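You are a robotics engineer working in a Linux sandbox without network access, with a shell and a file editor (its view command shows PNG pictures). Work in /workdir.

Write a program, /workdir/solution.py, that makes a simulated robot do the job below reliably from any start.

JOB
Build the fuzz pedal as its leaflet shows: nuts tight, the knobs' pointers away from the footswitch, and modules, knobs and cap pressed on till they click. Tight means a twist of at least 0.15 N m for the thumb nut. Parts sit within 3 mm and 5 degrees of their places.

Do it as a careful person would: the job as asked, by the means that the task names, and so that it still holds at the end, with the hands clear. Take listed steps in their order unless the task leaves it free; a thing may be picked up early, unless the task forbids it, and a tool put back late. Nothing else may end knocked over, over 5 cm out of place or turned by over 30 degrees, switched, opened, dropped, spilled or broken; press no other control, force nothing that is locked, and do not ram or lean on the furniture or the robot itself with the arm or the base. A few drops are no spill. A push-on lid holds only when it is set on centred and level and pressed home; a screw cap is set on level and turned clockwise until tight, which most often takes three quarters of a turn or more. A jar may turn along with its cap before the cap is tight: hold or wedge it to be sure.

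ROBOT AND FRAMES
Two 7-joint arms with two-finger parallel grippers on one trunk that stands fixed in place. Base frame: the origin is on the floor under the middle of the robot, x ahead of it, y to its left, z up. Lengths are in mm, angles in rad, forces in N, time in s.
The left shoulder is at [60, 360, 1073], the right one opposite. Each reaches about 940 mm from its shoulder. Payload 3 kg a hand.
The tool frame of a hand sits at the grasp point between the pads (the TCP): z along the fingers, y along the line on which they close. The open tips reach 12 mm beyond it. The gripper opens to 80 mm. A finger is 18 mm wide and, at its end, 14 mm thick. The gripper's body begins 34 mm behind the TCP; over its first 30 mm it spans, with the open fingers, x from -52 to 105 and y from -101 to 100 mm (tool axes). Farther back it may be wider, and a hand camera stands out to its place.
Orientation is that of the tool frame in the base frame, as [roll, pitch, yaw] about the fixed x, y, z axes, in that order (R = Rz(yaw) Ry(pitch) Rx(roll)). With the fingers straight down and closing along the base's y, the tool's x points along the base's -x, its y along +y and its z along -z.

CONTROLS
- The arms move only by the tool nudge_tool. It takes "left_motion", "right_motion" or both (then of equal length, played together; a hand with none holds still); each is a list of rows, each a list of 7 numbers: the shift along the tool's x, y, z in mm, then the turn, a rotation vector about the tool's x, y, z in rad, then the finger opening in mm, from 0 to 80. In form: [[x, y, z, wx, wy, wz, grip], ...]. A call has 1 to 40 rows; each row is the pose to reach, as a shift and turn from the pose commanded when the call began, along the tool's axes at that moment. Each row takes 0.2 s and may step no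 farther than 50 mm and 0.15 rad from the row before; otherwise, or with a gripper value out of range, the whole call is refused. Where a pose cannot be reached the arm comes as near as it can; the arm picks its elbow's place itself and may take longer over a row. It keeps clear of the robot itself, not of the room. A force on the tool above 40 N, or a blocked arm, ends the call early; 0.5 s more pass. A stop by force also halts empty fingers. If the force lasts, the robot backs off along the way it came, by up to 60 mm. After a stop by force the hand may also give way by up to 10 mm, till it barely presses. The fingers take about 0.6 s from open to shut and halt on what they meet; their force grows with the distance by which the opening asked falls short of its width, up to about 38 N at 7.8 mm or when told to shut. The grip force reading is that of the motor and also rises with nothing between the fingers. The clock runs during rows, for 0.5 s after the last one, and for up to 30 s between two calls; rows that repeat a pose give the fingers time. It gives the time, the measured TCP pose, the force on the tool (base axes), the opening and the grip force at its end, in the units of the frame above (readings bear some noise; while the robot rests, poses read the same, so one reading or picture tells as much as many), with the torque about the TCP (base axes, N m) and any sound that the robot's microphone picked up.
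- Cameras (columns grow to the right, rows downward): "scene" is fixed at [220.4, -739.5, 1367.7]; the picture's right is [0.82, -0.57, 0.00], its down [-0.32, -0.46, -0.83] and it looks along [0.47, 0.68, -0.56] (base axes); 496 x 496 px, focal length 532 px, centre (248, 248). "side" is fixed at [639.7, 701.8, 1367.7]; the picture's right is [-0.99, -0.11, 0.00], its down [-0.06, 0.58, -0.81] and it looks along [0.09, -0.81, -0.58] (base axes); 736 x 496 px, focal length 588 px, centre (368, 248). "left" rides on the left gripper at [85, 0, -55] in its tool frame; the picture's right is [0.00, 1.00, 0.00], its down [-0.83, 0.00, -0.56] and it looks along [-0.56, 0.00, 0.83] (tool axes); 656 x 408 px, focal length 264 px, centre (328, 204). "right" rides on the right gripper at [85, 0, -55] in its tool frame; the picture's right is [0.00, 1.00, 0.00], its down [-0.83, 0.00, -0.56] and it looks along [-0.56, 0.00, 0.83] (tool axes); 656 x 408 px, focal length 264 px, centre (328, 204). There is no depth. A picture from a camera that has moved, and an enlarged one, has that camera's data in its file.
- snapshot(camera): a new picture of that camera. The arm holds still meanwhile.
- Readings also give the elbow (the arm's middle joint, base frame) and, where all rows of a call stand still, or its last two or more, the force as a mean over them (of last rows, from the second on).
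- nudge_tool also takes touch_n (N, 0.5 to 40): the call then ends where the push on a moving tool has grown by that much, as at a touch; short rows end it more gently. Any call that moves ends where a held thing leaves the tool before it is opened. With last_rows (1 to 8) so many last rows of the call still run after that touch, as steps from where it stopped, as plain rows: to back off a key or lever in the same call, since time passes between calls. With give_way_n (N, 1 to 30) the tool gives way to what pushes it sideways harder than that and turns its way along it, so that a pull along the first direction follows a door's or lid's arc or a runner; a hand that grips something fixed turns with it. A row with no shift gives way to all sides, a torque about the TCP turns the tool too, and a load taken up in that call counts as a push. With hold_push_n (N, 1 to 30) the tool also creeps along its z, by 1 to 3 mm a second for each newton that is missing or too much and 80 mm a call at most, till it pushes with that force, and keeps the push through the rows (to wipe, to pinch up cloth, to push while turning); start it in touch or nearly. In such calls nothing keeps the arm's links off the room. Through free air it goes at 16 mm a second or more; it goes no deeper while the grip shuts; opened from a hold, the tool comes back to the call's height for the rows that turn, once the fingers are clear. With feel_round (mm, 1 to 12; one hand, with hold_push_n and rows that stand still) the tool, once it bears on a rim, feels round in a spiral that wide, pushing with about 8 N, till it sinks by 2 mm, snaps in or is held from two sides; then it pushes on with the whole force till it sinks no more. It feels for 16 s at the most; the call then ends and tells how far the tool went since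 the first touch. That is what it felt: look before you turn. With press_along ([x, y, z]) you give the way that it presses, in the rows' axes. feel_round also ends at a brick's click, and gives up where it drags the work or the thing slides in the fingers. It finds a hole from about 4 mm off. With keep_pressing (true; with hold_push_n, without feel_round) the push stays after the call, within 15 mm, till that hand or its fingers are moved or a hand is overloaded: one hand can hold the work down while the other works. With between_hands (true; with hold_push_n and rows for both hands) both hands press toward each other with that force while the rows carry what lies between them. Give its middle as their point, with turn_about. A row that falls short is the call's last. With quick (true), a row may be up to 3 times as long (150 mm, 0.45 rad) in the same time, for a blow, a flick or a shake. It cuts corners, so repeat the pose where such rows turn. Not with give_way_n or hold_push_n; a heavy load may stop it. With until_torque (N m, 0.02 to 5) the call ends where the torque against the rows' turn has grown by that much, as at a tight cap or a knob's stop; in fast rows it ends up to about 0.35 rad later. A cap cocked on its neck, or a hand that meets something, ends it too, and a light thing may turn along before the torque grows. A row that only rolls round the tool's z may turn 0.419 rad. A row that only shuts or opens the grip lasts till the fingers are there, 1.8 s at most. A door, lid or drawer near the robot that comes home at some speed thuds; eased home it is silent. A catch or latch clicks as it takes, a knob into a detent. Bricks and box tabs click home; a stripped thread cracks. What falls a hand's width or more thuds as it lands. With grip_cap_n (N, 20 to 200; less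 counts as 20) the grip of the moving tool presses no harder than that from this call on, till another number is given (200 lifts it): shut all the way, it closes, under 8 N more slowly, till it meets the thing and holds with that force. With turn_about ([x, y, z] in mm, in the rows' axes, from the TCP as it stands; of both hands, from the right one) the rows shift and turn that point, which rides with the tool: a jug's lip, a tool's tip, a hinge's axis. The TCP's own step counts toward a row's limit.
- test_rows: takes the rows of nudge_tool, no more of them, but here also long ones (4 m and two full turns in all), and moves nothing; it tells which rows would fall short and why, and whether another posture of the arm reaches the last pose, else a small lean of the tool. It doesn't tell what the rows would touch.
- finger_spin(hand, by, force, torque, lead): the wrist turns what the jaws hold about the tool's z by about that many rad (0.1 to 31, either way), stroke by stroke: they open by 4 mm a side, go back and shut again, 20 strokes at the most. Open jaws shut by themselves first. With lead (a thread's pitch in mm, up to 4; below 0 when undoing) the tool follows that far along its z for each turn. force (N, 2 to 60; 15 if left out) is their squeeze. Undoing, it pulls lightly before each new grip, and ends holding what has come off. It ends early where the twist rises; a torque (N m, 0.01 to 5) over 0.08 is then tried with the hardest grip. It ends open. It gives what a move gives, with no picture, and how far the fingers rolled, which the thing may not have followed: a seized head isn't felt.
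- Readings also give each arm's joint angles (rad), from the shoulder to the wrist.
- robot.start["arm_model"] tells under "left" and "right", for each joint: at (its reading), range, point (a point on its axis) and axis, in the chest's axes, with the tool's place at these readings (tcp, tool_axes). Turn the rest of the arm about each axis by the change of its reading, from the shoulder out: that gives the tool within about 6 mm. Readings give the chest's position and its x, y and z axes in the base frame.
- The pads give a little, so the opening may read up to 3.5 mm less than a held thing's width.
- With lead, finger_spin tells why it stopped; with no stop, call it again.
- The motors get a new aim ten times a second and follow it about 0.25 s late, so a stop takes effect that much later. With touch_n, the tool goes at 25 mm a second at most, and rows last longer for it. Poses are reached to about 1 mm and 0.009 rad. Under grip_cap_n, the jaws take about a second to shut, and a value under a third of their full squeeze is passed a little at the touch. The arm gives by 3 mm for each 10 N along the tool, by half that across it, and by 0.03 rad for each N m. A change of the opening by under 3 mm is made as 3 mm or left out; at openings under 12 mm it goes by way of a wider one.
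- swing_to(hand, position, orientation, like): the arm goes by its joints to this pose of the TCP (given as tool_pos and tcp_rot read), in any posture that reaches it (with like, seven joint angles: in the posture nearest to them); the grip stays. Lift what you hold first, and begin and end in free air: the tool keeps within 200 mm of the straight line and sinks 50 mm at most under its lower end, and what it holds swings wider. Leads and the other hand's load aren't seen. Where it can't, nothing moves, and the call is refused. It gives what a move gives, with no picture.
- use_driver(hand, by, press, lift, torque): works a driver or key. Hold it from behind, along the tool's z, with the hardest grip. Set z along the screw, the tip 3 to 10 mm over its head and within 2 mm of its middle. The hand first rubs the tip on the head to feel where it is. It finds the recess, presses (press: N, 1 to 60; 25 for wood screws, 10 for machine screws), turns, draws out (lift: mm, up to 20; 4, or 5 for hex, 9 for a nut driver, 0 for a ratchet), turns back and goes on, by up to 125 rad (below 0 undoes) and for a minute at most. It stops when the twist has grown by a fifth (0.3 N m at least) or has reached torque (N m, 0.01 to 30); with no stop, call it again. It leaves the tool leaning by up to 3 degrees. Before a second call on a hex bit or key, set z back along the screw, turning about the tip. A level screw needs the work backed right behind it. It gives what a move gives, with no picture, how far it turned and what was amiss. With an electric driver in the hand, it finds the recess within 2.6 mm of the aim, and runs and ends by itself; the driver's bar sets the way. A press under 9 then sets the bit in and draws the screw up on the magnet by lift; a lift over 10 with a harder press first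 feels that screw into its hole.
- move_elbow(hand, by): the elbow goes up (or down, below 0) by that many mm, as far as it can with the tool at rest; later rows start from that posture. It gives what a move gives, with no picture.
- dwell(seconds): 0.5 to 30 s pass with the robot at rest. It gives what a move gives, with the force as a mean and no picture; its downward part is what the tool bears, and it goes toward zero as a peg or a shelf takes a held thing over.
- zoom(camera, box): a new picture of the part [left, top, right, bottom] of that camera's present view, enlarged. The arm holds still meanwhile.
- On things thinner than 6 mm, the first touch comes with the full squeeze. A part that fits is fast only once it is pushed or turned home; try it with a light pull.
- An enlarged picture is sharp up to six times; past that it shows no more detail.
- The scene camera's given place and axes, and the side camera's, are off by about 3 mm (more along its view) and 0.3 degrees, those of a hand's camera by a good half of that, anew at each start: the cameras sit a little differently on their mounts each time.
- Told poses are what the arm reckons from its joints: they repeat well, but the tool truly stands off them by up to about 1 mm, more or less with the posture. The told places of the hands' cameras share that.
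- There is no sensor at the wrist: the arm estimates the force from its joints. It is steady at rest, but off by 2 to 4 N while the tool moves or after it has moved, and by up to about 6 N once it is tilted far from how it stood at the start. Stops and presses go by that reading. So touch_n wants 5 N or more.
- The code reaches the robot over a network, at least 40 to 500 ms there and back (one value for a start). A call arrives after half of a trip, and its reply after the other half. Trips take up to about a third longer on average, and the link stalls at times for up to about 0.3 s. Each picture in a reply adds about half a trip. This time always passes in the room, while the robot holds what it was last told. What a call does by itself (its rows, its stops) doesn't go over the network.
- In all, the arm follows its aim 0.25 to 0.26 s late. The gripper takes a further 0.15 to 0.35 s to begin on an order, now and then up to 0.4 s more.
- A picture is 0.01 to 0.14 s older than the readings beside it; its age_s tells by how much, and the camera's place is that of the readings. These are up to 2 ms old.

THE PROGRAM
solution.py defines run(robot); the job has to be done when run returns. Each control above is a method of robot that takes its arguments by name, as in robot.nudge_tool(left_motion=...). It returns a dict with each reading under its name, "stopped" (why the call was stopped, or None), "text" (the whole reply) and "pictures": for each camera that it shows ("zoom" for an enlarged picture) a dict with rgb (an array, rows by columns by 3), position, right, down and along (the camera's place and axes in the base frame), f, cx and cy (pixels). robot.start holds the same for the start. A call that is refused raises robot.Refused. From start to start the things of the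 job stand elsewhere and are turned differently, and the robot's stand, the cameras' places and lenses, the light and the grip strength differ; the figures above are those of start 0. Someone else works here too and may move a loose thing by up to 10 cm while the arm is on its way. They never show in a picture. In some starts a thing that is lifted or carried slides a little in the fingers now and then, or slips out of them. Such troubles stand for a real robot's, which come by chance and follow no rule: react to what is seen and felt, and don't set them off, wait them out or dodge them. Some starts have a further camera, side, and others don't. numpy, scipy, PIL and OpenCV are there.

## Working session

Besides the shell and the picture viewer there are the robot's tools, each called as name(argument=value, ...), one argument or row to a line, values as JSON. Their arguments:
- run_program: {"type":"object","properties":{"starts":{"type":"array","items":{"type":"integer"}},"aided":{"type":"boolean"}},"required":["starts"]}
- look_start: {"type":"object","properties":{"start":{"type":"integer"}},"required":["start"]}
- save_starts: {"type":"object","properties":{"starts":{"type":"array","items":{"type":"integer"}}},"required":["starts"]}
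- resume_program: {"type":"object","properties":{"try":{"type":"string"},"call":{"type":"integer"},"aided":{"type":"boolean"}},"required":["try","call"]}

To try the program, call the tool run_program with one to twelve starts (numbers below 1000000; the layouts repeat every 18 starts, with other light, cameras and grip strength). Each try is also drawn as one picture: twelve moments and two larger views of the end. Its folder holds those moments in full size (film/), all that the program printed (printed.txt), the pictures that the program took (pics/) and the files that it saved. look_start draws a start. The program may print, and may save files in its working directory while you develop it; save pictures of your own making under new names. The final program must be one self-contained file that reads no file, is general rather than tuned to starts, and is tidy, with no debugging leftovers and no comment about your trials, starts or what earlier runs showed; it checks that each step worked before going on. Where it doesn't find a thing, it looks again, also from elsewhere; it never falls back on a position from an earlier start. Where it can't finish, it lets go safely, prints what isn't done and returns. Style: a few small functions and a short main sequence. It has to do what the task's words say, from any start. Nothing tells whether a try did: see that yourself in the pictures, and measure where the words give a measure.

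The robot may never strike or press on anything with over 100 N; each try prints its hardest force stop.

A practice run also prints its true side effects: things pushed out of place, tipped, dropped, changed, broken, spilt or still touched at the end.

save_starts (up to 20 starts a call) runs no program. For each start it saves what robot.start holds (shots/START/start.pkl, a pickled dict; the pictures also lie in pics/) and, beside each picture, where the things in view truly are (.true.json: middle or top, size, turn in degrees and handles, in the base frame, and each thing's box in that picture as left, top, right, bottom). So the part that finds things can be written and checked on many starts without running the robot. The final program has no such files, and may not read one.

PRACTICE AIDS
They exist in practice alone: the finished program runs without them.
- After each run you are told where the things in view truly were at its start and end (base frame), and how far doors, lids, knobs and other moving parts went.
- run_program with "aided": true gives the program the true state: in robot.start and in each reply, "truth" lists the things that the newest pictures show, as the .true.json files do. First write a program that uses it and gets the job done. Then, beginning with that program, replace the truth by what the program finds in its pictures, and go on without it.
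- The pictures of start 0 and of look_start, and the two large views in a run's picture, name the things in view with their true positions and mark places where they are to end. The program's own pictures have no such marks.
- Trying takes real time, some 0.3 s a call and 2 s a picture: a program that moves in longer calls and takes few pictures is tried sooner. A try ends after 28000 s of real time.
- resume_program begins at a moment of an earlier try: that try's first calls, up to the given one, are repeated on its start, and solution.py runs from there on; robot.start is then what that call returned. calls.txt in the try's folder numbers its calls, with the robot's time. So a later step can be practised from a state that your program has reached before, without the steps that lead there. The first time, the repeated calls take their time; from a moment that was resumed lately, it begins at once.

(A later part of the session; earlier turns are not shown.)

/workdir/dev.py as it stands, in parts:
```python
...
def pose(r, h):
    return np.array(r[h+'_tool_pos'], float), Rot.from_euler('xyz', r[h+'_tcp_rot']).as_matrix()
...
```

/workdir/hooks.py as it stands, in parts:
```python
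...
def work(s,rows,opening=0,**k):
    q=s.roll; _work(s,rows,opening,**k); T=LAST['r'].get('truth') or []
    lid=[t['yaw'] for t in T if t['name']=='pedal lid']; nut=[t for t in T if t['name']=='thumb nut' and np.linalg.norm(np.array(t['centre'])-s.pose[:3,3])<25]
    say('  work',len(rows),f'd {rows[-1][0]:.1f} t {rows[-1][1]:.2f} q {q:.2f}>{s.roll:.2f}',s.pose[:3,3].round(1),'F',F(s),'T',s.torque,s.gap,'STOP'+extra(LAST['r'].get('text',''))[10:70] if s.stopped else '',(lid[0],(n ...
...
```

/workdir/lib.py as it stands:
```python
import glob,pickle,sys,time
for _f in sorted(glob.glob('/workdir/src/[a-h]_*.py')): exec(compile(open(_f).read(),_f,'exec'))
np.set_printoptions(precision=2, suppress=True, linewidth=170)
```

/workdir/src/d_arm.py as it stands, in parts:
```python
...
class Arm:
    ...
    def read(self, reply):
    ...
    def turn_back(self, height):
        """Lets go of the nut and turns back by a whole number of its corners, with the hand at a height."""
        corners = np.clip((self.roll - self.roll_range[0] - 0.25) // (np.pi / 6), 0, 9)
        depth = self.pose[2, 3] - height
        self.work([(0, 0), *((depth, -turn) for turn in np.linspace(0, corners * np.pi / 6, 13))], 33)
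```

```bash
cd /workdir; cp -r src src_bak6; cat src/d_arm.py
```

```text
# ---------------------------------------------------------------- the hands

TIP, PLAY = 12.0, 6.0
PITCH, TIGHT, BEARING = 0.8, 0.3, 5.0
PUSHES = (24, 30, 36, 40)
EASY_POSTURE = [0, 0.2, 0, 2.1, 0, 0.9]
DOWN = frame(turn=(0, np.pi, 0))
MOUNT = frame((85, 0, -55), (0, -np.radians(34.25), 0)) @ level((0, 0, 0), np.pi / 2)
# Edges of the two fingers that the hand's camera sees, in the tool frame with the jaws shut.
FINGER_CORNERS = np.array([
    [(9, -13.9, 9.17), (9, -8.86, 9.55), (9, -8.95, -6.07), (9, -14.05, -6.07),
     (9, -15.43, -6.2), (10, -21.48, -16.81), (9, -7.27, -6.46), (-9, -7.27, -6.5)],
    [(9, 14.22, 9.33), (9, 9.09, 9.59), (9, 9.23, -6.18), (9, 14.31, -6.19),
     (9, 15.65, -6.01), (10, 21.51, -16.39), (9, 7.39, -6.57), (-9, 7.37, -6.57)]])
FINGER_EDGES = [(0, 1), (1, 2), (3, 0), (4, 5), (6, 7)]


def finger_solids():
    rings = [[(-x, 0, z), (x, 0, z), (x, y, z), (-x, y, z)]
             for x, y, z in ((11, 26, -34), (10, 21.5, -17), (9.2, 14.5, -5), (9.2, 14.2, TIP))]
    return [Solid(low, high, None) for low, high in zip(rings, rings[1:])]


FINGER = Shape(finger_solids())
PALM = Shape([box((-32, 32), (-101, 101), (-64, -34), None), box((-52, -32), (-25, 25), (-70, -46), None),
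              box((60, 105), (-15, 15), (-80, -36), None), rod(0, 0, 48, (-160, -64), None, sides=8)])


def finger_poses(gap):
    return [spin @ frame((0, gap / 2, 0)) for spin in spins(2)]


def finger_points(gap):
    return np.vstack([apply(pose, FINGER.filling) for pose in finger_poses(gap)])


class FingerEdges:
    """The fingers' sharp edges at an opening, in the form that fit takes."""
    middle, radius = np.zeros(3), 0

    def __init__(self, gap):
        corners = FINGER_CORNERS + np.array([[(0, -gap / 2, 0)], [(0, gap / 2, 0)]])
        start, end = (corners[:, ends].reshape(-1, 3) for ends in np.transpose(FINGER_EDGES))
        shares = np.linspace(0.2, 0.8, 12)
        self.points = np.vstack([start + share * (end - start) for share in shares])
        self.along = np.vstack([unit(end - start)] * len(shares))

    def contours(self, pose, eye, gap):
        return apply(pose, self.points), self.along @ pose[:3, :3].T, np.ones(len(self.points), bool)


def hand_pose(place, yaw=0.0, tilt=(0, 0, 0)):
    """Fingers down, turned by yaw and then tilted by a rotation vector."""
    return frame(place, tilt) @ level((0, 0, 0), yaw) @ DOWN


def tilt_of(hand):
    axis = np.cross(-UP, hand[:3, 2])
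    return unit(axis) * np.arctan2(np.linalg.norm(axis), -hand[2, 2])


def wrapped(angle):
    return (angle + np.pi) % (2 * np.pi) - np.pi


class Arm:
    """One arm with its gripper and camera. Its poses are reckoned from the camera's told place."""

    def __init__(self, robot, name):
        self.robot, self.name, self.side = robot, name, 1 if name == "left" else -1
        model = robot.start["arm_model"][name]
        self.shoulder = np.array(model["point"][0]) + robot.start["chest position"]
        self.roll_sense = np.sign(np.dot(model["axis"][-1], model["tool_axes"][2]))
        self.roll_range = sorted(self.roll_sense * np.array(model["range"][-1]))
        self.mount, self.grey, self.opening = MOUNT, np.full(3, 60.0), 80.0
        self.offset, self.twist, self.slack = np.zeros(3), np.zeros(3), frame()
        self.held, self.hold, self.clicked = None, None, False
        self.focus = robot.start["pictures"][name]["f"]
        self.read(robot.start)

    def read(self, reply):
        turn = Rotation.from_euler("xyz", reply[self.name + "_tcp_rot"]).as_rotvec()
        self.told = frame(reply[self.name + "_tool_pos"], turn)
        self.gap, joints = reply[self.name + "_finger_gap"], reply[self.name + "_joint angles"]
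        self.roll, self.elbow_drift = self.roll_sense * joints[-1], abs(joints[2])
        self.stopped, self.torque = reply.get("stopped"), reply[self.name + "_ft_torque"][2]
        self.clicked |= bool(re.search("heard.*(snap|click)", reply.get("text", "")))
        self.reckon()

    def reckon(self):
        self.pose = shifted(turned(self.told, self.twist), self.offset)
        if self.held:
            self.held.pose = self.pose @ self.hold

    def picture(self, box=None):
        """The whole view of the hand's camera, or a box of it enlarged."""
        if box is None:
            picture = self.robot.snapshot(camera=self.name)["pictures"][self.name]
        else:
            picture = self.robot.zoom(camera=self.name, box=[int(edge) for edge in box])["pictures"]["zoom"]
        axes = np.transpose([picture[name] for name in ("right", "down", "along")])
        pose = frame(picture["position"], Rotation.from_matrix(axes).as_rotvec()) @ inverse(MOUNT)
        self.offset, self.twist = pose[:3, 3] - self.told[:3, 3], turn_of(pose @ inverse(self.told))
        self.reckon()
        fingers = [(FINGER, self.pose @ pose) for pose in finger_poses(self.gap)]
        return View(picture["rgb"], picture["f"], (picture["cx"] - 0.5, picture["cy"] - 0.5),
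                    self.pose @ self.mount, self.grey, fingers)

    def close_up(self, points, margin):
        """An enlarged picture that holds the points with a margin."""
        local = apply(inverse(self.pose @ self.mount), points)
        pixels = self.focus * local[:, :2] / np.maximum(local[:, 2:], 30)
        low, high, whole = pixels.min(axis=0), pixels.max(axis=0), np.array([328, 204])
        half = whole * np.clip((((high - low) / 2 + margin * self.focus / local[:, 2].mean()) / whole).max(), 0.17, 1)
        middle = np.clip((low + high) / 2 + whole, half, 2 * whole - half)
        return self.picture([*(middle - half), *(middle + half)])

    def calibrate(self):
        """Finds how the camera really sits, from where it sees the open fingers."""
        view = self.picture((128, 159, 528, 408))
        view.screens = []
        guesses = [self.pose @ frame(offset) for offset in product((0, -2, 2, -4, 4), repeat=3)]
        seen, _ = best_fit(FingerEdges(self.gap), guesses, [view], [2] * 3 + [0.001] * 3, 2.5)
        self.mount = inverse(seen) @ view.pose

    def see_held(self):
        """Measures how the held part sits in the fingers."""
        view = self.close_up(apply(self.held.pose, self.held.shape.corners), 6)
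        pose = refind(self.held, view, [1, 0.08, 0.3, 0.01, 0.02, 0.02], self.pose[:3, [0, 2, 1]])
        self.hold = inverse(self.pose) @ pose
        self.reckon()

    def heading(self, place):
        return np.arctan2(*(place - self.shoulder)[1::-1])

    def wrist_turn(self, hand):
        """How far the last joint stands from the middle of its range."""
        yaw = yaw_of(frame(turn=-tilt_of(hand)) @ hand @ DOWN)
        return wrapped(yaw - self.heading(hand[:3, 3]) + 0.85 * self.side)

    def effort(self, hand):
        """How awkward a pose of the hand is; infinite where it is out of reach."""
        place, fingers, tilt = hand[:3, 3], hand[:3, 2], np.linalg.norm(tilt_of(hand))
        back = self.shoulder - place
        stretch = np.linalg.norm(back + 207 * fingers - 88 * unit(back - fingers * (back @ fingers)))
        aside, turn = abs(wrapped(np.arctan2(fingers[1], fingers[0]) - self.heading(place))), abs(self.wrist_turn(hand))
        if stretch > 711 or turn > 2.5 or (tilt > 0.65 and aside < 1.0):
            return np.inf
        return tilt + max(0, stretch - 685) / 100 + 0.1 * max(0, turn - 1.5)

    def path(self, start, goal, step=45.0):
        """Evenly spaced poses from start to goal that keep the last joint within its range."""
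        ends = [np.r_[hand[:3, 3], self.wrist_turn(hand) + self.heading(hand[:3, 3]) - 0.85 * self.side, tilt_of(hand)]
                for hand in (start, goal)]
        change = ends[1] - ends[0]
        count = int(max(np.linalg.norm(change[:3]) / step, (abs(change[3]) + np.linalg.norm(change[4:])) / 0.135)) + 1
        return [hand_pose(way[:3], way[3], way[4:]) for way in np.linspace(*ends, count + 1)[1:]]

    def nudge(self, rows, **options):
        self.read(self.robot.nudge_tool(**{self.name + "_motion": np.array(rows, float).tolist()}, **options))

    def work(self, rows, opening=0, **options):
        """Runs through rows of a depth along the fingers and a turn about them."""
        self.nudge([(0, 0, depth, 0, 0, turn, opening) for depth, turn in rows], **options)
        self.slack = frame()

    def play(self, poses, **options):
        """Runs through poses. Rows count from the commanded pose, which is off the hand's by some slack."""
        steps = [inverse(self.pose @ self.slack) @ pose for pose in poses]
        self.nudge([(*step[:3, 3], *turn_of(step), self.opening) for step in steps], **options)
        miss = inverse(self.pose) @ poses[-1]
        followed = not self.stopped and np.linalg.norm(miss[:3, 3]) < 2 and np.linalg.norm(turn_of(miss)) < 0.015
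        self.slack = frame(0.7 * miss[:3, 3], 0.7 * turn_of(miss)) if followed else frame()

    def move(self, goal, step=45.0, **options):
        """Moves in a line; gives False where the arm was stopped on the way."""
        for _ in range(12):
            poses = self.path(self.pose, goal, step)
            most = 20 if step > 10 else 38
            self.play(poses + [goal] * 2 if len(poses) <= most else poses[:most], **options)
            if self.stopped or len(poses) <= most:
                break
        return not self.stopped

    def go(self, goal, step=45.0, **options):
        """Moves through free air."""
        arrived = self.move(goal, step, **options) and np.linalg.norm(self.pose[:3, 3] - goal[:3, 3]) < 12
        required(arrived, f"the {self.name} hand did not get where it was to go")

    def rise(self, height):
        if self.pose[2, 3] < height - 1:
            self.go(shifted(self.pose, (height - self.pose[2, 3]) * UP), 15 if self.held else 30)

    def withdraw(self, goal):
        """Goes to a pose high over the table, and into an easy posture there if the elbow has drifted aside."""
        self.rise(goal[2, 3] - 100)
        self.move(goal)
        if self.elbow_drift > 0.7 or np.linalg.norm((self.pose - goal)[:3, 3]) > 12:
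            angles = Rotation.from_matrix(goal[:3, :3]).as_euler("xyz").tolist()
            self.read(self.robot.swing_to(hand=self.name, position=goal[:3, 3].tolist(), orientation=angles,
                                          like=EASY_POSTURE + [self.roll_sense * self.roll]))
            self.slack = frame()

    def park(self):
        self.withdraw(hand_pose((540, 430 * self.side, 1000), -1.2 * self.side))

    def grip(self, opening):
        self.opening = float(opening)
        self.play([self.pose] * 2)

    def release(self, by=8.0, rise=25):
        self.held = None
        self.grip(min(80, self.gap + by))
        self.move(shifted(self.pose, rise * UP), 8)

    def feel(self, width):
        """Feels round with the held part, which bears on a rim, till it sinks in."""
        self.work([(0, 0)] * 2, hold_push_n=8, feel_round=width)

    def press(self, forces):
        """Pushes straight down with one force after the other till the held part clicks; gives whether it has."""
        way = [shifted(self.pose, -depth * UP) for depth in range(1, 41)]
        for force in forces:
            if not self.clicked:
                self.play(way, touch_n=force)
        return self.clicked

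    def screw(self):
        """Turns the held nut clockwise as far as the wrist allows; gives whether it resisted.

        The hand bears down while it turns, so that the light case does not turn along."""
        turns = np.linspace(0, np.clip(self.roll_range[1] - 1.0 - self.roll, 0, 4.7), 13)
        depths = PITCH * turns / (2 * np.pi)
        rows = [(0, 0), *zip(depths + BEARING, turns), *[(depths[-1], turns[-1])] * 2]
        self.work(rows, until_torque=TIGHT)
        return "torque" in (self.stopped or "")

    def wind_up(self, idle):
        """Turns the held nut on in small steps; gives whether the twist, less the idle reading, got tight."""
        aim, felt = self.pose[2, 3] - BEARING, []
        self.work([(BEARING, 0)])
        while len(felt) < 3 or len(felt) < 14 and 0.05 < np.mean(felt[-3:]) < TIGHT:
            self.work([(0, 0.035), (0, 0.07)])
            felt.append(self.torque - idle)
        self.work([(aim - self.pose[2, 3], 0)])
        return np.mean(felt[-3:]) >= TIGHT

    def turn_back(self, height):
        """Lets go of the nut and turns back by a whole number of its corners, with the hand at a height."""
        corners = np.clip((self.roll - self.roll_range[0] - 0.25) // (np.pi / 6), 0, 9)
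        depth = self.pose[2, 3] - height
        self.work([(0, 0), *((depth, -turn) for turn in np.linspace(0, corners * np.pi / 6, 13))], 33)
```

```bash
cd /workdir; cat src/h_job.py
```

```text
# ---------------------------------------------------------------- the job

def slide_pedal(bench, goal):
    """Slides the pedal over the mat till its case has the given pose."""
    case, member = bench.first("case"), bench.outside()
    goal = goal @ inverse(case.pose) @ member.pose
    plan = required(bench.take(member, lambda: plan_direct(bench, member, goal)), "no way to take hold of the pedal")
    bench.home = case.pose if bench.home is None else bench.home
    plan.arm.go(shifted(goal, (member.pose - goal)[2, 3] * UP) @ plan.grasp.pose, 6, touch_n=25)
    bench.update(member, goal)
    plan.arm.release(rise=55)
    bench.see_pedal(plan.arm)


def shift_pedal(bench, goals):
    """Clears a way and slides the pedal to one of the goals."""
    route = plan_route(bench, goals)
    bench.reserved = route + finished_pedal(route[-1].pose)
    for part in to_clear(bench, route):
        bench.move_aside(part)
    slide_pedal(bench, route[-1].pose)


def draw_pedal_near(bench):
    """Brings the pedal to where both hands reach all of it from above, unless it stands there."""
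    pose = bench.first("case").pose
    goals = [level((x, y, pose[2, 3])) for x in (690, 675) for y in (0, 12, -12, 24, -24)]
    if min(np.linalg.norm((goal - pose)[:3, 3]) for goal in goals) > 20 or abs(yaw_of(pose)) > 0.3:
        shift_pedal(bench, goals)
    bench.reserved = finished_pedal(bench.first("case").pose)


def set_free(bench, part):
    """Moves away what hems a part in, a loose thing or the pedal; failing that, the fingers do with less room."""
    case = bench.first("case")
    beside = bench.relief(part).under(part.middle) < case.pose[2, 3] + 4
    if any(picks(bench, part, Relief(bench.mat, bench.pedal()))):
        gaps = {other: np.linalg.norm(other.middle - part.middle) - other.shape.radius for other in bench.loose()}
        bench.reserved.append(Part("case", level(part.middle)))
        neighbours = [other for other in sorted(gaps, key=gaps.get) if other is not part and gaps[other] < 70]
        if any(map(bench.move_aside, neighbours)):
            return
    elif beside and any(picks(bench, part, Relief(bench.mat, []))):
        away = 60 * unit((case.middle - part.middle) * (1, 1, 0))
        shift_pedal(bench, [shifted(case.pose, apply(frame(turn=turn * UP), away)) for turn in (0, 0.5, -0.5)])
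        return
    required(not part.wedged, f"no way to take the {part.kind}")
    part.wedged = True


def fetch(bench, kind, place):
    """Takes up a part for a place in the pedal, after standing it up or moving it into the open if need be."""
    def direct(part):
        return plan_direct(bench, part, bench.first("case").pose @ level(place))

    parts = required([part for part in bench.loose() if part.kind == kind], f"no {kind} is in sight")
    part = min(parts, key=lambda part: getattr(direct(part), "cost", np.inf))
    for _ in range(6):
        draw_pedal_near(bench)
        plan = bench.take(part, lambda: direct(part) or plan_aside(bench, part))
        if not plan:
            set_free(bench, part)
        elif plan.final:
            return part, plan
        else:
            bench.put_down(plan)
    raise Trouble(f"the {kind} cannot be taken as it has to be held")


def insert(bench, arm, seat):
    """Lowers the held part into a seat, which is its pose in the pedal, till it bears there."""
    part, case = arm.held, bench.first("case")
    owner, _, entry, bears, _ = SEATS[part.kind]

    def hand(height):
        return shifted(case.pose @ seat @ inverse(arm.hold), height * UP)

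    def is_in():
        return arm.pose[2, 3] < hand(bears + 2.5)[2, 3]

    high = max(entry + 14, 50 - apply(seat, part.shape.corners)[:, 2].min())
    arm.see_held()
    for width in (2.5, 4, 4, 5.5):
        bench.travel(arm, hand(high))
        arm.see_held()
        bench.see_pedal(arm)
        arm.go(hand(high), 8)
        arm.go(hand(entry + 9), 4, touch_n=8)
        arm.see_held()
        bench.see_pedal(arm, bench.first(owner), apply(case.pose @ seat, 1.2 * part.shape.corners))
        if arm.move(hand(entry + 2), 2, touch_n=8):
            arm.move(hand(-3), 0.7, touch_n=6)
        if not is_in():
            arm.feel(width)
        if is_in():
            return
    raise Trouble(f"the {part.kind} does not go into its place")


def turn_over(bench, part, plan):
    """Lays down a module that proved to be upside down, noting which end belongs up."""
    part.twins = [twin for twin in MODULE_TWINS if twin[2, 2] * part.pose[2, 2] < 0]
    plan.arm.rise(plan.arm.pose[2, 3] + 12)
    plan.arm.see_held()
    landing = find_room(bench, part, [plan._replace(goal=toppled(plan.grasp))], can_stand_up)
    bench.put_down(required(landing, f"no room to turn the {part.kind} over"))


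def tighten(bench, arm):
    """Runs the held nut down its stud till it is felt to be tight and is seen to lie on the lid."""
    nut, idle, height = arm.held, [arm.torque], arm.pose[2, 3]
    nut.mounted, lid_top = True, bench.first("lid").pose[2, 3] + 3
    lowest = height - nut.pose[2, 3] + lid_top
    for _ in range(30):
        roll = arm.roll
        if arm.screw() and arm.wind_up(np.mean(idle)):
            with suppress(Trouble):
                arm.see_held()
            if nut.pose[2, 3] < lid_top + 2:
                return
        height = max(lowest, height - PITCH * (arm.roll - roll) / (2 * np.pi))
        arm.turn_back(height)
        idle.append(arm.torque)
    raise Stuck("a nut does not get tight")


def put_in(bench, kind, place):
    """Puts a part in its place in the pedal and makes it fast; gives the part and how it was held."""
    fixing = SEATS[kind].fixing
    for _ in range(3):
        part, plan = fetch(bench, kind, place)
        arm, seat = plan.arm, inverse(bench.first("case").pose) @ plan.goal
        insert(bench, arm, seat)
        if fixing == "thread":
            tighten(bench, arm)
        if fixing != "snap" or arm.press(PUSHES[:2] if len(part.ends) > 1 else PUSHES):
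            arm.release(4, rise=45)
            part.pose, part.mounted = bench.first("case").pose @ seat, True
            return part, plan
        required(kind in SOCKETS, f"the {kind} does not click")
        turn_over(bench, part, plan)
    raise Trouble(f"the {kind} does not click")


def look_over(bench, part, plan, height=45):
    """Brings the hand over a mounted part and measures where the pedal stands."""
    bench.travel(plan.arm, shifted(part.pose @ plan.grasp.pose, height * UP))
    bench.see_pedal(plan.arm, bench.first("case") if part.kind == "lid" else None)


def seen_in_place(bench, part, plan, height=45):
    """The pose in which a mounted part is seen from above."""
    look_over(bench, part, plan, height)
    return refind(part, bench.close_up(plan.arm, part, 8), [2, 2, 2, 0.03, 0.03, 0.08])


def aim(bench, knob, plan):
    """Twists a knob on its shaft till it is seen to point away from the footswitch."""
    for _ in range(4):
        seen = seen_in_place(bench, knob, plan)
        twist = yaw_of(knob.pose @ inverse(seen))
        if abs(twist) < 0.03:
            return
        plan.arm.go(turned(knob.pose @ plan.grasp.pose, -twist * UP), 4, touch_n=8)
        plan.arm.grip(0)
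        plan.arm.go(turned(plan.arm.pose, twist * UP))
        plan.arm.release(4, rise=45)
    required(abs(twist) < 0.07, "a knob does not point the right way")


def check_seat(bench, part, plan):
    """Makes sure that a part that is only laid in sits in its place."""
    for height in (45, 80):
        with suppress(Trouble):
            seen = part.at(seen_in_place(bench, part, plan, height))
            if np.linalg.norm(seen.middle - part.middle) < 2.8 and angle_between(seen.pose, part.pose) < 0.06:
                return
    part.mounted, bench.unchecked = False, None
    raise Trouble(f"the {part.kind} does not sit in its place")


def mount(bench, kind, place):
    """Mounts a part and looks it over; after trouble in the looking, only that is done again."""
    bench.unchecked = bench.unchecked or put_in(bench, kind, place)
    if kind == "knob":
        aim(bench, *bench.unchecked)
    elif kind == "nut":
        look_over(bench, *bench.unchecked)
    elif not SEATS[kind].fixing:
        check_seat(bench, *bench.unchecked)
    if kind == "lid":
        bench.note_shut()
    bench.unchecked = None


def attempt(bench, step, *details):
    """Does a step. After trouble it lets go, looks over the whole table again and starts the step anew."""
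    for left in reversed(range(6)):
        try:
            if not bench.known:
                bench.survey()
            return step(bench, *details)
        except bench.troubles as trouble:
            if not left:
                raise Stuck(trouble) from trouble
            bench.let_go()


def run(robot):
    bench = Bench(robot)
    to_mount = [(kind, place) for kind, seat in SEATS.items() for place in seat.places]
    try:
        attempt(bench, draw_pedal_near)
        while to_mount:
            attempt(bench, mount, *to_mount[0])
            to_mount.pop(0)
        attempt(bench, slide_pedal, bench.home)
    except Stuck as reason:
        bench.let_go()
        print(f"Stopped: {reason}. Not done:", ", ".join(kind for kind, _ in to_mount) or "putting the pedal back")
    for arm in bench.arms:
        with suppress(*bench.troubles):
            arm.park()
```

```bash
cd /workdir; cat > t_wind.py <<'EOF'
import re,sys,glob
for d in sorted(glob.glob('runs/%s_start*'%sys.argv[1])):
    L=open(d+'/log.txt').read().splitlines()
    cur=[]
    print('==',d)
    for l in L:
        m=re.search(r'work (\d+) d (\S+) t (\S+) q \S+ \[(.*?)\] F \[(.*?)\] T (\S+) (\S+).*\((\S+), (\S+), (\S+)\)$',l)
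        if m:
            if m[1]=='1' and float(m[2])>4: cur=[]
            if m[1]=='2': cur.append((float(m[6]),float(m[7]),float(m[8]),float(m[9]),float(m[10])))
        m=re.search(r'\[(\d+) .*TWIST (\S+) (\S+)',l)
        if m and cur and (m[3]=='True' or cur[-1][4]<798):
            idle=float(m[2])
            print(' ',m[1],m[3],'idle',idle,'T',[round(c[0]-idle,2) for c in cur],'gap',cur[0][1],cur[-1][1],'lid',cur[0][2],cur[-1][2],'rel',cur[0][3],cur[-1][3],'z',cur[-1][4])
EOF
python t_wind.py 059; for p in "66 149 153" "75 220 223" "74 40 43" "74 102 105"; do set -- $p; echo "== $1"; grep -E "^\[($(seq -s'|' $2 $3)) " runs/059_start$1/log.txt | cut -c1-250; sed -n "$3p" runs/059_start$1/calls.txt | cut -c1-300; done
```

```text
== runs/059_start61
  417 False idle -0.0 T [0.34, 0.23, 0.32, 0.3, 0.17, 0.12, 0.03, 0.04, 0.05] gap 23.0 22.7 lid -91.0 -92.0 rel 251.0 250.0 z 797.0
  424 True idle -0.0 T [0.34, 0.24, 0.38] gap 23.7 24.0 lid -91.0 -92.0 rel 249.0 249.0 z 797.0
  474 True idle -0.02 T [0.29, 0.37, 0.38] gap 22.7 23.0 lid -92.0 -92.0 rel 20.0 16.0 z 797.0
== runs/059_start63
  353 False idle -0.15 T [0.34, 0.18, 0.25, 0.13, 0.13, 0.12, 0.05, 0.08, 0.1, -0.1] gap 22.6 23.2 lid -89.0 -89.0 rel 327.0 324.0 z 797.0
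  360 True idle -0.16 T [0.33, 0.41, 0.31] gap 23.2 23.8 lid -90.0 -90.0 rel 324.0 323.0 z 797.0
  436 True idle -0.11 T [0.3, 0.38, 0.46] gap 22.3 22.6 lid -91.0 -91.0 rel 341.0 334.0 z 797.0
== runs/059_start66
  413 True idle -0.1 T [0.51, 0.58, 0.37] gap 22.2 23.0 lid -89.0 -89.0 rel 62.0 60.0 z 797.0
  508 True idle 0.08 T [0.27, 0.39, 0.24] gap 22.4 22.6 lid -90.0 -90.0 rel 244.0 237.0 z 797.0
== runs/059_start72
  311 True idle -0.1 T [0.34, 0.45, 0.5] gap 22.4 22.5 lid -90.0 -90.0 rel 75.0 68.0 z 797.0
  363 True idle -0.12 T [0.53, 0.49, 0.34] gap 23.1 23.7 lid -90.0 -90.0 rel 285.0 283.0 z 797.0
== runs/059_start74
  385 True idle -0.19 T [0.43, 0.46, 0.52] gap 23.2 23.2 lid -93.0 -93.0 rel 180.0 173.0 z 797.0
  437 True idle -0.19 T [0.31, 0.32, 0.32] gap 22.4 22.4 lid -94.0 -94.0 rel 235.0 227.0 z 797.0
== runs/059_start75
  401 True idle 0.18 T [0.25, 0.36, 0.32] gap 22.2 22.6 lid -90.0 -90.0 rel 260.0 253.0 z 797.0
  451 False idle 0.24 T [-0.1, -0.2, -0.08] gap 22.2 22.2 lid -90.0 -90.0 rel 0.0 352.0 z 797.0
  459 True idle 0.23 T [0.29, 0.12, 0.47, 0.42] gap 22.2 22.6 lid -90.0 -90.0 rel 299.0 289.0 z 797.0
== 66
[149 326s]     l 5 [602.25 131.41 778.43] e [-0.62  0.12 -0.1 ] [-3. -2.  2.] F [-1.5 -2.7 -0.4] g 22.0 22.1 {'touch_n': 8}  q 
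[150 328s]     l 6 [602.45 131.61 767.03] e [-0.42  0.32  0.5 ] [-3. -2.  2.] F [-1.4 -1.4 -1.1] g 22.0 22.1 {'touch_n': 8}  q 
[151 330s]     l 2 [602.55 131.61 766.63] e [ 0.1  0.  -0.4] [ 0. -0. -0.] F [-1.4 -1.  -1.4] g 0.0 15.0   q 
[151 330s] TOOK left w 16 cost 0.04 tilt 0.01 final
[152 330s]   refind red m 0.86/2 [602.62 131.87 746.56] yaw -150.8 lean 1.5 d [-0.46  0.28  0.02] [-0.4  1.  -0.1] | T [ 0.8  1.  -1.9] yaw -151 tilt 180
[153 332s]     l 7 [602.84 131.55 830.04] e [-0.2  -0.5  -1.85] [-1. -0.  0.] F [-1.  -3.4 -2. ] g 0.0 0.0  stopped in row 5 (left hand): the held thing left the tool q 
[153 332s] TROUBLE the left hand did not get where it was to go attempt>mount>put_in>insert>travel>rise>go>required
153 332.3 s nudge_tool
== 75
[220 370s]     l 2 [723.75 254.69 767.41] e [0.  0.  0.1] [-0. -0.  0.] F [1.6 1.  2.1] g 0.0 14.8   q 
[220 370s] TOOK left w 16 cost 0.06 tilt 0.01 final
[221 370s]   refind yellow m 1.00/1 [724.1  255.33 747.49] yaw 89.8 lean 2.2 d [ 0.15 -0.07  0.04] [ 1.6 -0.2 -0.2] | T [ 0.1 -2.  -1. ] yaw 91 tilt 179
[222 372s]     l 7 [723.8  255.34 832.03] e [-0.1   0.6   0.22] [ 0. -0. -0.] F [ 0.5 -0.2  0.4] g 0.0 14.8   q 
[223 373s]     l 14 [718.5  190.84 832.33] e [ 15.75 206.72   0.52] [   32.    18. -1208.] F [0.3 2.1 0.6] g 0.0 0.0  stopped in row 3 (left hand): the held thing left the tool q [ 0.5  0.7 -0.3  0.2  0.8 -1.1]
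[223 373s] TROUBLE the left hand did not get where it was to go attempt>mount>put_in>insert>travel>go>required
223 373.4 s nudge_tool
== 74
[40 92s]     l 2 [637.58 160.7  764.31] e [0. 0. 0.] [-0.  0. -0.] F [ 1.5 -1.6  2. ] g 0.0 14.8   q 
[40 92s] TOOK left w 16 cost 1.68 tilt 0.42 aside [633.43 151.47 747.72] yaw -120.0 lean 0.0
[41 94s]     l 5 [637.58 160.5  797.21] e [ 0.  -0.2  0.1] [-0.  0. -0.] F [ 0.6 -1.8 -0.6] g 0.0 14.8   q 
[42 99s]     l 20 [637.68 159.8  797.21] e [-0.02  0.48  0.08] [-3.  2. -5.] F [ 2.1 -1.7 -0.5] g 0.0 14.8   q [ 0.   0.8  0.2  0.7  1.1 -0.1]
[43 101s]     l 9 [637.58 157.7  797.41] e [-0.16 -1.21  0.3 ] [ -7. -30. -36.] F [ 0.7 -3.4 -1.2] g 0.0 0.0  stopped in row 7 (left hand): the held thing left the tool q [0.1 0.8 0.1 0.8 1.2 0.7]
[43 101s] TROUBLE the left hand did not get where it was to go attempt>draw_pedal_near>shift_pedal>move_aside>put_down>travel>go>required
43 101.2 s nudge_tool
== 74
[102 250s]     l 7 [641.34 305.98 770.3 ] e [ 0.18  0.06 -0.47] [-4.  0.  5.] F [-0.3 -0.8  0.8] g 32.4 31.9 {'touch_n': 8}  q 
[103 251s]     l 2 [641.34 305.98 770.4 ] e [0.  0.  0.1] [ 1. -0.  0.] F [-0.6 -0.8  0.6] g 0.0 25.5   q 
[103 251s] TOOK left w 26.4 cost 0.08 tilt 0.00 final
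[104 251s]   refind battery m 0.97/1 [640.84 304.59 747.63] yaw -115.9 lean 0.3 d [ 0.13 -0.43  0.02] [-0.3  0.3 -0.1] | T [ 0.4  0.8 -0.8] yaw -116 tilt 0
[105 254s]     l 7 [641.15 305.3  832.83] e [-0.2  -0.6  -1.52] [ 0.  0. -0.] F [0.6 0.4 2.1] g 0.0 0.0  stopped in row 5 (left hand): the held thing left the tool q 
[105 254s] TROUBLE the left hand did not get where it was to go attempt>mount>put_in>insert>travel>rise>go>required
105 253.7 s nudge_tool
```

```bash
cd /workdir; cat build.sh; cat dev.py; cat src/g_bench.py
```

```text
#!/bin/bash
# build.sh final -> self-contained solution.py ; build.sh dev -> logging version
cd /workdir
if [ "$1" = dev ]; then echo "exec(open('/workdir/lib.py').read()); exec(open('/workdir/hooks.py').read())" > solution.py
else cat src/[a-h]_*.py > solution.py; fi
python -m py_compile solution.py && wc -l solution.py
import numpy as np, os, sys, pickle, json
from scipy.spatial.transform import Rotation as Rot
from PIL import Image
np.set_printoptions(precision=2, suppress=True, linewidth=150)
def pose(r, h):
    return np.array(r[h+'_tool_pos'], float), Rot.from_euler('xyz', r[h+'_tcp_rot']).as_matrix()
def down(yaw=0.0, pitch=0.0):
    return Rot.from_euler('z', yaw).as_matrix() @ Rot.from_euler('y', -pitch).as_matrix() @ np.diag([-1.,1,-1])
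def proj(c,P):
    d=np.asarray(P,float)-c['position']; z=d@c['along']
    return np.stack([c['cx']+c['f']*(d@c['right'])/z, c['cy']+c['f']*(d@c['down'])/z],-1)
def save(name,c,flip=False):
    im=c['rgb']
    Image.fromarray(np.ascontiguousarray(im[::-1,::-1] if flip else im)).save(name+'.png')
    pickle.dump(c,open(name+'.pkl','wb'))
class B:
    def __init__(s, robot):
        s.robot=robot; s.r=robot.start
    def go(s,h,p,R,g,**k):
        p0,R0=pose(s.r,h)
        d=R0.T@(np.array(p)-p0); w=Rot.from_matrix(R0.T@R).as_rotvec()
        n=int(max(1,np.ceil(np.linalg.norm(d)/40),np.ceil(np.linalg.norm(w)/0.13)))
        rows=[[*(d*i/n),*(w*i/n),g] for i in range(1,n+1)]
        s.r=s.robot.nudge_tool(**{h+'_motion':[[float(x) for x in r] for r in rows]},**k)
        print(h,s.r['time_s'],s.r[h+'_tool_pos'],s.r[h+'_tcp_rot'],s.r[h+'_wrist_force'],s.r[h+'_finger_gap'],s.r['stopped'],[l for l in s.r['text'].split('\n') if 'reach' in l or 'sound' in l])
        return s.r
    def snap(s,h):
        return s.robot.snapshot(camera=h)['pictures'][h]
    def zoom_at(s,h,cam,P,half):
        u,v=proj(cam,P); z=(np.asarray(P)-cam['position'])@cam['along']
        H,W=cam['rgb'].shape[:2]
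        hv=half*cam['f']/z; hu=hv*W/H
        box=[int(max(0,u-hu)),int(max(0,v-hv)),int(min(W,u+hu)),int(min(H,v+hv))]
        return s.robot.zoom(camera=h,box=box)['pictures']['zoom']

class A:
    "tracks the commanded pose"
    def __init__(s, robot, h):
        s.robot=robot; s.h=h; s.r=robot.start; s.p,s.R=pose(s.r,h); s.g=s.r[h+'_finger_gap']; s.quiet=False
    def rep(s):
        h=s.h; p,R=pose(s.r,h)
        if not s.quiet: print(h,s.r['time_s'],p,'err',p-s.p,Rot.from_matrix(R@s.R.T).as_rotvec()*1000,'F',s.r[h+'_wrist_force'],'T',s.r[h+'_ft_torque'],'g',s.r[h+'_finger_gap'],s.r[h+'_grip_force'],s.r['stopped'],s.extra())
    def extra(s):
        return [l for l in s.r['text'].split('\n') if not l.startswith(('time_s','left_','right_','chest','left joints allow','right joints allow'))]
    def go(s,p=None,R=None,g=None,step=40,hold=0,**k):
        p=s.p if p is None else np.array(p,float); R=s.R if R is None else R; g=s.g if g is None else g
        d=s.R.T@(p-s.p); w=Rot.from_matrix(s.R.T@R).as_rotvec()
        n=int(max(1,np.ceil(np.linalg.norm(d)/step),np.ceil(np.linalg.norm(w)/0.13)))
        rows=[[*(d*i/n),*(w*i/n),min(g,80)] for i in range(1,n+1)]; rows+=rows[-1:]*hold
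        s.r=s.robot.nudge_tool(**{s.h+'_motion':[[float(x) for x in r] for r in rows]},**k)
        s.p,s.R,s.g=p,R,g
        s.rep()
        if s.r['stopped'] or 'out of reach' in s.r['text']: s.p,s.R=pose(s.r,s.h)
        return s.r
    def dwell(s,t):
        s.r=s.robot.dwell(seconds=t); s.rep()
    def snap(s):
        r=s.robot.snapshot(camera=s.h); c=r['pictures'][s.h]; c['tool']=pose(s.r,s.h); c['gap']=s.r[s.h+'_finger_gap']; return c
    def nominal(s):
        p,R=pose(s.r,s.h); a=np.radians(34.3)
        return dict(position=p+R@[85,0,-55],right=R[:,1],down=R@[-np.cos(a),0,-np.sin(a)],along=R@[-np.sin(a),0,np.cos(a)],f=s.robot.start['pictures'][s.h]['f'] if 'pictures' in s.robot.start and s.h in s.robot.start['pictures'] else 264,cx=328,cy=204)
    def zoom(s,P,half):
        cam=s.nominal(); u,v=proj(cam,P); z=(np.asarray(P)-cam['position'])@cam['along']
        hv=min(204,max(34,half*cam['f']/z)); hu=min(328,hv*656/408)
        u=np.clip(u,hu,656-hu); v=np.clip(v,hv,408-hv)
        r=s.robot.zoom(camera=s.h,box=[int(u-hu),int(v-hv),int(u+hu),int(v+hv)])
        c=r['pictures']['zoom']; c['tool']=pose(s.r,s.h); c['gap']=s.r[s.h+'_finger_gap']; return c


# ---------------------------------------------------------------- moving things

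class Bench:
    """The two arms and what is known of the things on the table."""

    def __init__(self, robot):
        self.arms = [Arm(robot, "left"), Arm(robot, "right")]
        # A picture that shows nothing to measure makes the reckoning fail, which is trouble like any other.
        self.troubles = (Trouble, robot.Refused, ValueError, IndexError, cv2.error)
        self.mat, self.parts, self.reserved, self.active = None, [], [], None
        self.known, self.misses, self.way_back, self.home, self.unchecked = False, [], None, None, None

    def first(self, kind):
        return required(next((part for part in self.parts if part.kind == kind), None), f"no {kind} is in sight")

    def loose(self):
        return [part for part in self.parts if not part.mounted]

    def pedal(self):
        return [part for part in self.parts if part.mounted]

    def outside(self):
        """The member by which the pedal is best seen."""
        return next((part for part in self.pedal() if part.kind == "lid"), self.first("case"))

    def relief(self, without=None, also=()):
        return Relief(self.mat, [part for part in [*self.parts, *also] if part is not without])

    def update(self, part, pose):
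        """Notes a new pose of a part; the members of the pedal go together."""
        change = pose @ inverse(part.pose)
        for member in self.parts:
            if member is part or member.mounted and part.mounted:
                member.pose = change @ member.pose

    def note_shut(self):
        """From now on the lid stands for the whole outside of the pedal."""
        self.first("lid").shape = SHAPES["shut case"]
        for member in self.pedal():
            member.covered = member.kind != "lid"

    def close_up(self, arm, part, margin, points=None):
        """A picture round a part or some points, with all other parts as things that may hide it."""
        view = arm.close_up(apply(part.pose, part.shape.corners) if points is None else points, margin)
        view.screens += [(other.shape, other.pose) for other in self.parts if other is not part and not other.covered]
        return view

    def overview(self, arm):
        """A sharp picture of the hand's half of the table from straight above."""
        arm.rise(900)
        arm.opening = 80.0
        arm.withdraw(hand_pose((640, 240 * arm.side, 1060), np.pi, (0, -0.6, 0)))
        if self.mat is None:
            arm.calibrate()
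        whole = arm.picture()
        boxes = [(left, top, left + 246, top + 153) for top in (27, 180) for left in (82, 328)]
        tiles = [arm.picture(box) for box in boxes]
        evened = [tile.rgb * (whole.rgb[top:bottom, left:right].mean(axis=(0, 1)) / tile.rgb.mean(axis=(0, 1)))
                  for tile, (left, top, right, bottom) in zip(tiles, boxes)]
        rgb = np.vstack([np.hstack(evened[:2]), np.hstack(evened[2:])]).clip(0, 255).astype(np.uint8)
        view = View(rgb, tiles[0].f, tiles[0].centre, whole.pose, arm.grey, whole.screens)
        arm.grey = view.grey = mat_grey(view)
        return view

    def survey(self):
        """Finds the pedal and all loose parts anew."""
        views = [self.overview(arm) for arm in sorted(self.arms, key=lambda arm: arm is not self.active)]
        self.active, self.mat = None, self.mat or find_mat(views)
        self.parts = self.pedal()
        if self.parts:
            pedal = self.outside()
            view = min(views, key=lambda view: abs(view.eye[1] - pedal.middle[1]))
            self.update(pedal, track(pedal, view))
        for kind in dict.fromkeys(KIT):
            missing = KIT.count(kind) - sum(part.kind == kind for part in self.parts)
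            if missing:
                found = find_parts(kind, missing, views, self.mat, self.parts, self.misses)
                self.parts += [part for _, part in found[:missing]]
        self.first("case").mounted = self.known = True

    def engage(self, arm):
        """Makes room for one arm by drawing the other back."""
        if arm is not self.active:
            next(other for other in self.arms if other is not arm).park()
            self.active = arm

    def travel(self, arm, goal):
        """Goes up, across and down to a pose, no higher than the things on the way call for."""
        self.engage(arm)
        points = [PALM.filling, finger_points(max(arm.opening, arm.gap))]
        points = np.vstack(points + ([apply(arm.hold, arm.held.shape.filling)] if arm.held else []))
        relief = self.relief(arm.held)
        needed = max(pose[2, 3] + 8 - relief.clearance(apply(pose, points), 8)
                     for pose in [arm.pose] + arm.path(arm.pose, goal, 10))
        arm.rise(needed)
        arm.go(shifted(goal, max(0, needed - goal[2, 3]) * UP))

    def see_pedal(self, arm, member=None, points=None):
        """Measures where the pedal stands, from the whole of it or from one member of it round some points."""
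        seen = member or self.outside()
        view = self.close_up(arm, seen, 20, points)
        self.update(seen, refind(seen, view, PEDAL_SPREAD))
        return view

    def look(self, arm, part):
        """Finds a part near where it was, from the hand's place or else from another side; gives the picture."""
        if part.mounted:
            return self.see_pedal(arm)
        for turn in (0, np.copysign(1.3, arm.wrist_turn(arm.pose))):
            if turn:
                self.travel(arm, arm.pose @ level((0, 0, 0), turn))
            view = self.close_up(arm, part, 12)
            rating, match, pose = locate(part.kind, view, part.middle, 12, self.relief(part), part.pose)
            if rating > 1.2 and match > 0.45:
                twins = spun([pose], *TWINS.get(part.kind, [UPRIGHT]))
                part.pose = min(twins, key=lambda twin: angle_between(twin, part.pose))
                return view
        self.misses.append(part)
        raise Trouble(f"the {part.kind} is not where it was")

    def approach(self, part, planner):
        """Brings a hand over a part and plans anew with what it sees there; gives the plan and the picture."""
        plan = planner() or cheapest(picks(self, part, Relief(self.mat, [])))
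        required(plan, f"the {part.kind} is out of reach")
        if plan.arm.elbow_drift > 0.9:
            plan.arm.park()
        for _ in range(3):
            arm = plan.arm
            arm.opening = opening_for(part, plan.grasp)
            self.travel(arm, shifted(part.pose @ plan.grasp.pose, 65 * UP))
            view, plan = self.look(arm, part), planner()
            if not plan or plan.arm is arm and angle_between(arm.pose, part.pose @ plan.grasp.pose) < 0.5:
                break
        return plan, view

    def take(self, part, planner):
        """Grips a part; gives the plan that goes with the grip, or None where there is no way."""
        plan, high = self.approach(part, planner)
        if not plan:
            return None
        arm, grasp = plan.arm, plan.grasp
        arm.opening = opening_for(part, grasp)
        self.travel(arm, shifted(part.pose @ grasp.pose, 45 * UP))
        arm.go(shifted(part.pose @ grasp.pose, 20 * UP), 8, touch_n=10)
        spread = PEDAL_SPREAD if part.mounted else spread_on(is_uneven(part.shape, part.pose, self.relief(part)))
        pose, match = fit(part.shape, part.pose, [high, self.close_up(arm, part, 6)], spread, 1.5)
        required(match > 0.3, f"the {part.kind} is not where it was")
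        self.update(part, pose)
        arm.go(shifted(part.pose @ grasp.pose, 12 * UP), 4, touch_n=8)
        arm.go(part.pose @ grasp.pose, 3, touch_n=8)
        arm.grip(0)
        arm.clicked = False
        required(-4 < arm.gap - grasp.width < 2, f"the fingers missed the {part.kind}")
        if not part.mounted:
            arm.held, arm.hold, self.way_back = part, inverse(arm.pose) @ part.pose, plan._replace(goal=part.pose)
        return plan

    def put_down(self, plan):
        """Sets the held part down where the plan has its goal."""
        arm, part = plan.arm, plan.arm.held
        hand = let_down(part.shape, plan.goal, inverse(arm.hold)) @ inverse(arm.hold)
        self.travel(arm, shifted(hand, 12 * UP))
        arm.go(shifted(hand, 10 * UP))
        if arm.move(shifted(hand, 3 * UP), 3, touch_n=9):
            arm.move(shifted(hand, -3 * UP), 1, touch_n=7)
        arm.release()
        part.pose, part.wedged = plan.goal, False

    def move_aside(self, part):
        """Puts a part on a free spot, if there is a way; gives whether there was."""
        plan = plan_aside(self, part) and self.take(part, lambda: plan_aside(self, part))
        if plan:
            self.put_down(plan)
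        return bool(plan)

    def let_go(self):
        """Puts back what is still held and opens the fingers."""
        self.known, arm = False, self.active
        with suppress(*self.troubles):
            if arm and arm.held:
                arm.grip(0)
                if arm.gap > 3 and not arm.held.mounted:
                    self.put_down(self.way_back)
        with suppress(*self.troubles):
            if arm and not arm.opening:
                arm.release()
```

```bash
cd /workdir; cat > exp.py <<'EOF'
_tighten = tighten
_swung = []
def tighten(bench, arm):
    _tighten(bench, arm)
    if not _swung:
        _swung.append(1)
        arm.turn_back(arm.pose[2, 3])
        arm.work([(0, 0)] * 2)
        amount = 1.4 if arm.name == 'right' else 0.7
        arm.work([(-0.3, t) for t in np.linspace(0, amount, 16)])
EOF
cat solution.py; cat limit.txt; tail -20 hooks.py
```

```text
exec(open('/workdir/lib.py').read()); exec(open('/workdir/hooks.py').read())
1100
    for f in sorted([f for f in glob.glob('/workdir/cp/*.pkl') if -0.15<t-float(f.rsplit('_',1)[1][:-4])<6],key=os.path.getmtime)[::-1]:
        n,b=Un(open(f,'rb')).load()
        for p in b.parts+b.reserved: p.wedged=False
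        if np.abs(np.array([a.told[:3,3] for a in b.arms])-here).max()<1: CALLS[0]=n; NOW[0]=t; say('RESTORED',f); return b
_run=run
def run(robot):
    global Bench
    robot=Spy(robot); b=restore(robot)
    if b is None and robot.start.get('time_s',0):
        old=pickle.load(open('/workdir/shots/3/start.pkl','rb')); robot.start={**old,**robot.start,'pictures':old['pictures']}
    if b is not None:
        Bench=lambda r: b
        done=[p for p in b.parts if p.mounted]; base=inverse(b.first('case').pose); inner=attempt
        def skipping(b,step,*d):
            if step is draw_pedal_near and b.home is not None: return
            if step is mount and any(p.kind==d[0] and np.linalg.norm((base@p.pose)[:2,3]-d[1][:2])<5 for p in done): return
            return inner(b,step,*d)
        globals()['attempt']=skipping
    _run(robot); print(f'real {time.time()-T0:.0f}s')
if os.path.exists('/workdir/exp.py'): exec(open('/workdir/exp.py').read())
```

run_program(
  starts=[72,66],
  aided=true,
)

```text
start 72: the program ran to its end; ended at 1289 s after 594 calls; force stops 0; side effects: none; picture: runs/060_start72/film.png
truly, at the start (base frame, mm): nine volt battery middle [709.0, 253.0, 757.0], turned 131.0 degrees; circuit board middle [882.0, 211.0, 774.0], turned 151.0 degrees; pedal lid middle [879.0, -302.0, 765.0], turned 85.0 degrees; red clipping module middle [639.0, 119.0, 754.0], turned -80.0 degrees; yellow clipping module middle [719.0, -163.0, 754.0], turned 115.0 degrees; thumb nut middle [609.0, -64.0, 754.0], turned -122.0 degrees; thumb nut middle [705.0, -345.0, 754.0], turned -27.0 degrees; pedal knob middle [633.0, -171.0, 756.0], turned -54.0 degrees; pedal knob middle [773.0, -227.0, 756.0], turned 81.0 degrees; pedal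 knob middle [737.0, -481.0, 756.0], turned -42.0 degrees; footswitch cap middle [621.0, -1.0, 754.0], turned 114.0 degrees; pedal board middle [753.0, -114.0, 748.0], turned -90.0 degrees; pedal case middle [808.0, -114.0, 776.0], turned -90.0 degrees
truly, at the end (base frame, mm): nine volt battery middle [777.0, -75.0, 763.0], turned -90.0 degrees; circuit board middle [809.0, -113.0, 782.0], turned -90.0 degrees; pedal lid middle [807.0, -113.0, 798.0], turned -90.0 degrees; red clipping module middle [823.0, -92.0, 771.0], turned 90.0 degrees; yellow clipping module middle [823.0, -134.0, 771.0], turned 90.0 degrees; thumb nut middle [809.0, -173.0, 797.0], turned -171.0 degrees; thumb nut middle [810.0, -52.0, 797.0], turned -47.0 degrees; pedal knob middle [847.0, -71.0, 801.0], turned -89.0 degrees; pedal knob middle [847.0, -113.0, 801.0], turned -89.0 degrees; pedal knob middle [847.0, -155.0, 801.0], turned -89.0 degrees; footswitch cap middle [770.0, -113.0, 801.0], turned -172.0 degrees
44 TROUBLE the right hand did not get where it was to go attempt>draw_pedal_near>shift_pedal>move_aside>put_down>travel>go>required
194 TROUBLE the right hand did not get where it was to go attempt>mount>put_in>insert>travel>go>required
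372 TROUBLE the lid is not seen where it should be attempt>mount>look_over>see_pedal>refind>required
real 1458s

start 66: the program ran to its end; ended at 1564 s after 660 calls; force stops 2, the hardest at 40 N; side effects: fz knob0 on the floor; picture: runs/060_start66/film.png
truly, at the start (base frame, mm): nine volt battery middle [627.0, 233.0, 757.0], turned 57.0 degrees; circuit board middle [839.0, 177.0, 778.0], turned 53.0 degrees; pedal lid middle [823.0, -309.0, 767.0], turned -90.0 degrees; red clipping module middle [641.0, 67.0, 754.0], turned -20.0 degrees; yellow clipping module middle [615.0, 184.0, 754.0], turned 107.0 degrees; thumb nut middle [861.0, 57.0, 754.0], turned -41.0 degrees; thumb nut middle [815.0, -200.0, 754.0], turned 0.0 degrees; pedal knob middle [608.0, -29.0, 756.0], turned -137.0 degrees; pedal knob middle [663.0, -100.0, 756.0], turned -57.0 degrees; pedal knob middle [712.0, -410.0, 756.0], turned 23.0 degrees; footswitch cap middle [718.0, -147.0, 754.0], turned -123.0 degrees; pedal board middle [753.0, -64.0, 748.0], turned -90.0 degrees; pedal case middle [808.0, -64.0, 776.0], turned -90.0 degrees
truly, at the end (base frame, mm): nine volt battery middle [659.0, 35.0, 763.0], turned -90.0 degrees; circuit board middle [691.0, -2.0, 782.0], turned -90.0 degrees; pedal lid middle [690.0, -2.0, 798.0], turned -90.0 degrees; red clipping module middle [706.0, 19.0, 771.0], turned -90.0 degrees; yellow clipping module middle [706.0, -23.0, 771.0], turned 90.0 degrees; thumb nut middle [691.0, -63.0, 797.0], turned -128.0 degrees; thumb nut middle [692.0, 58.0, 797.0], turned -32.0 degrees; pedal knob middle [516.0, 149.0, 9.0], turned -116.0 degrees; pedal knob middle [730.0, 40.0, 801.0], turned -91.0 degrees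; pedal knob middle [730.0, -2.0, 801.0], turned -91.0 degrees; footswitch cap middle [718.0, -147.0, 754.0], turned -123.0 degrees
37 TROUBLE the yellow is not where it was attempt>draw_pedal_near>shift_pedal>move_aside>take>approach>look
259 TROUBLE the left hand did not get where it was to go attempt>mount>put_in>turn_over>put_down>travel>go>required
391 TROUBLE the lid is not seen where it should be attempt>mount>look_over>see_pedal>refind>required
562 TROUBLE no way to take the knob attempt>mount>put_in>fetch>set_free>required
577 TROUBLE the knob is out of reach attempt>mount>put_in>fetch>take>approach>required
594 TROUBLE the knob is out of reach attempt>mount>put_in>fetch>take>approach>required
616 TROUBLE the knob is not where it was attempt>mount>put_in>fetch>take>approach>look
636 TROUBLE the knob is out of reach attempt>mount>put_in>fetch>take>approach>required
656 TROUBLE the knob is not where it was run>attempt
Stopped: the knob is not where it was. Not done: knob, cap
real 1639s
```

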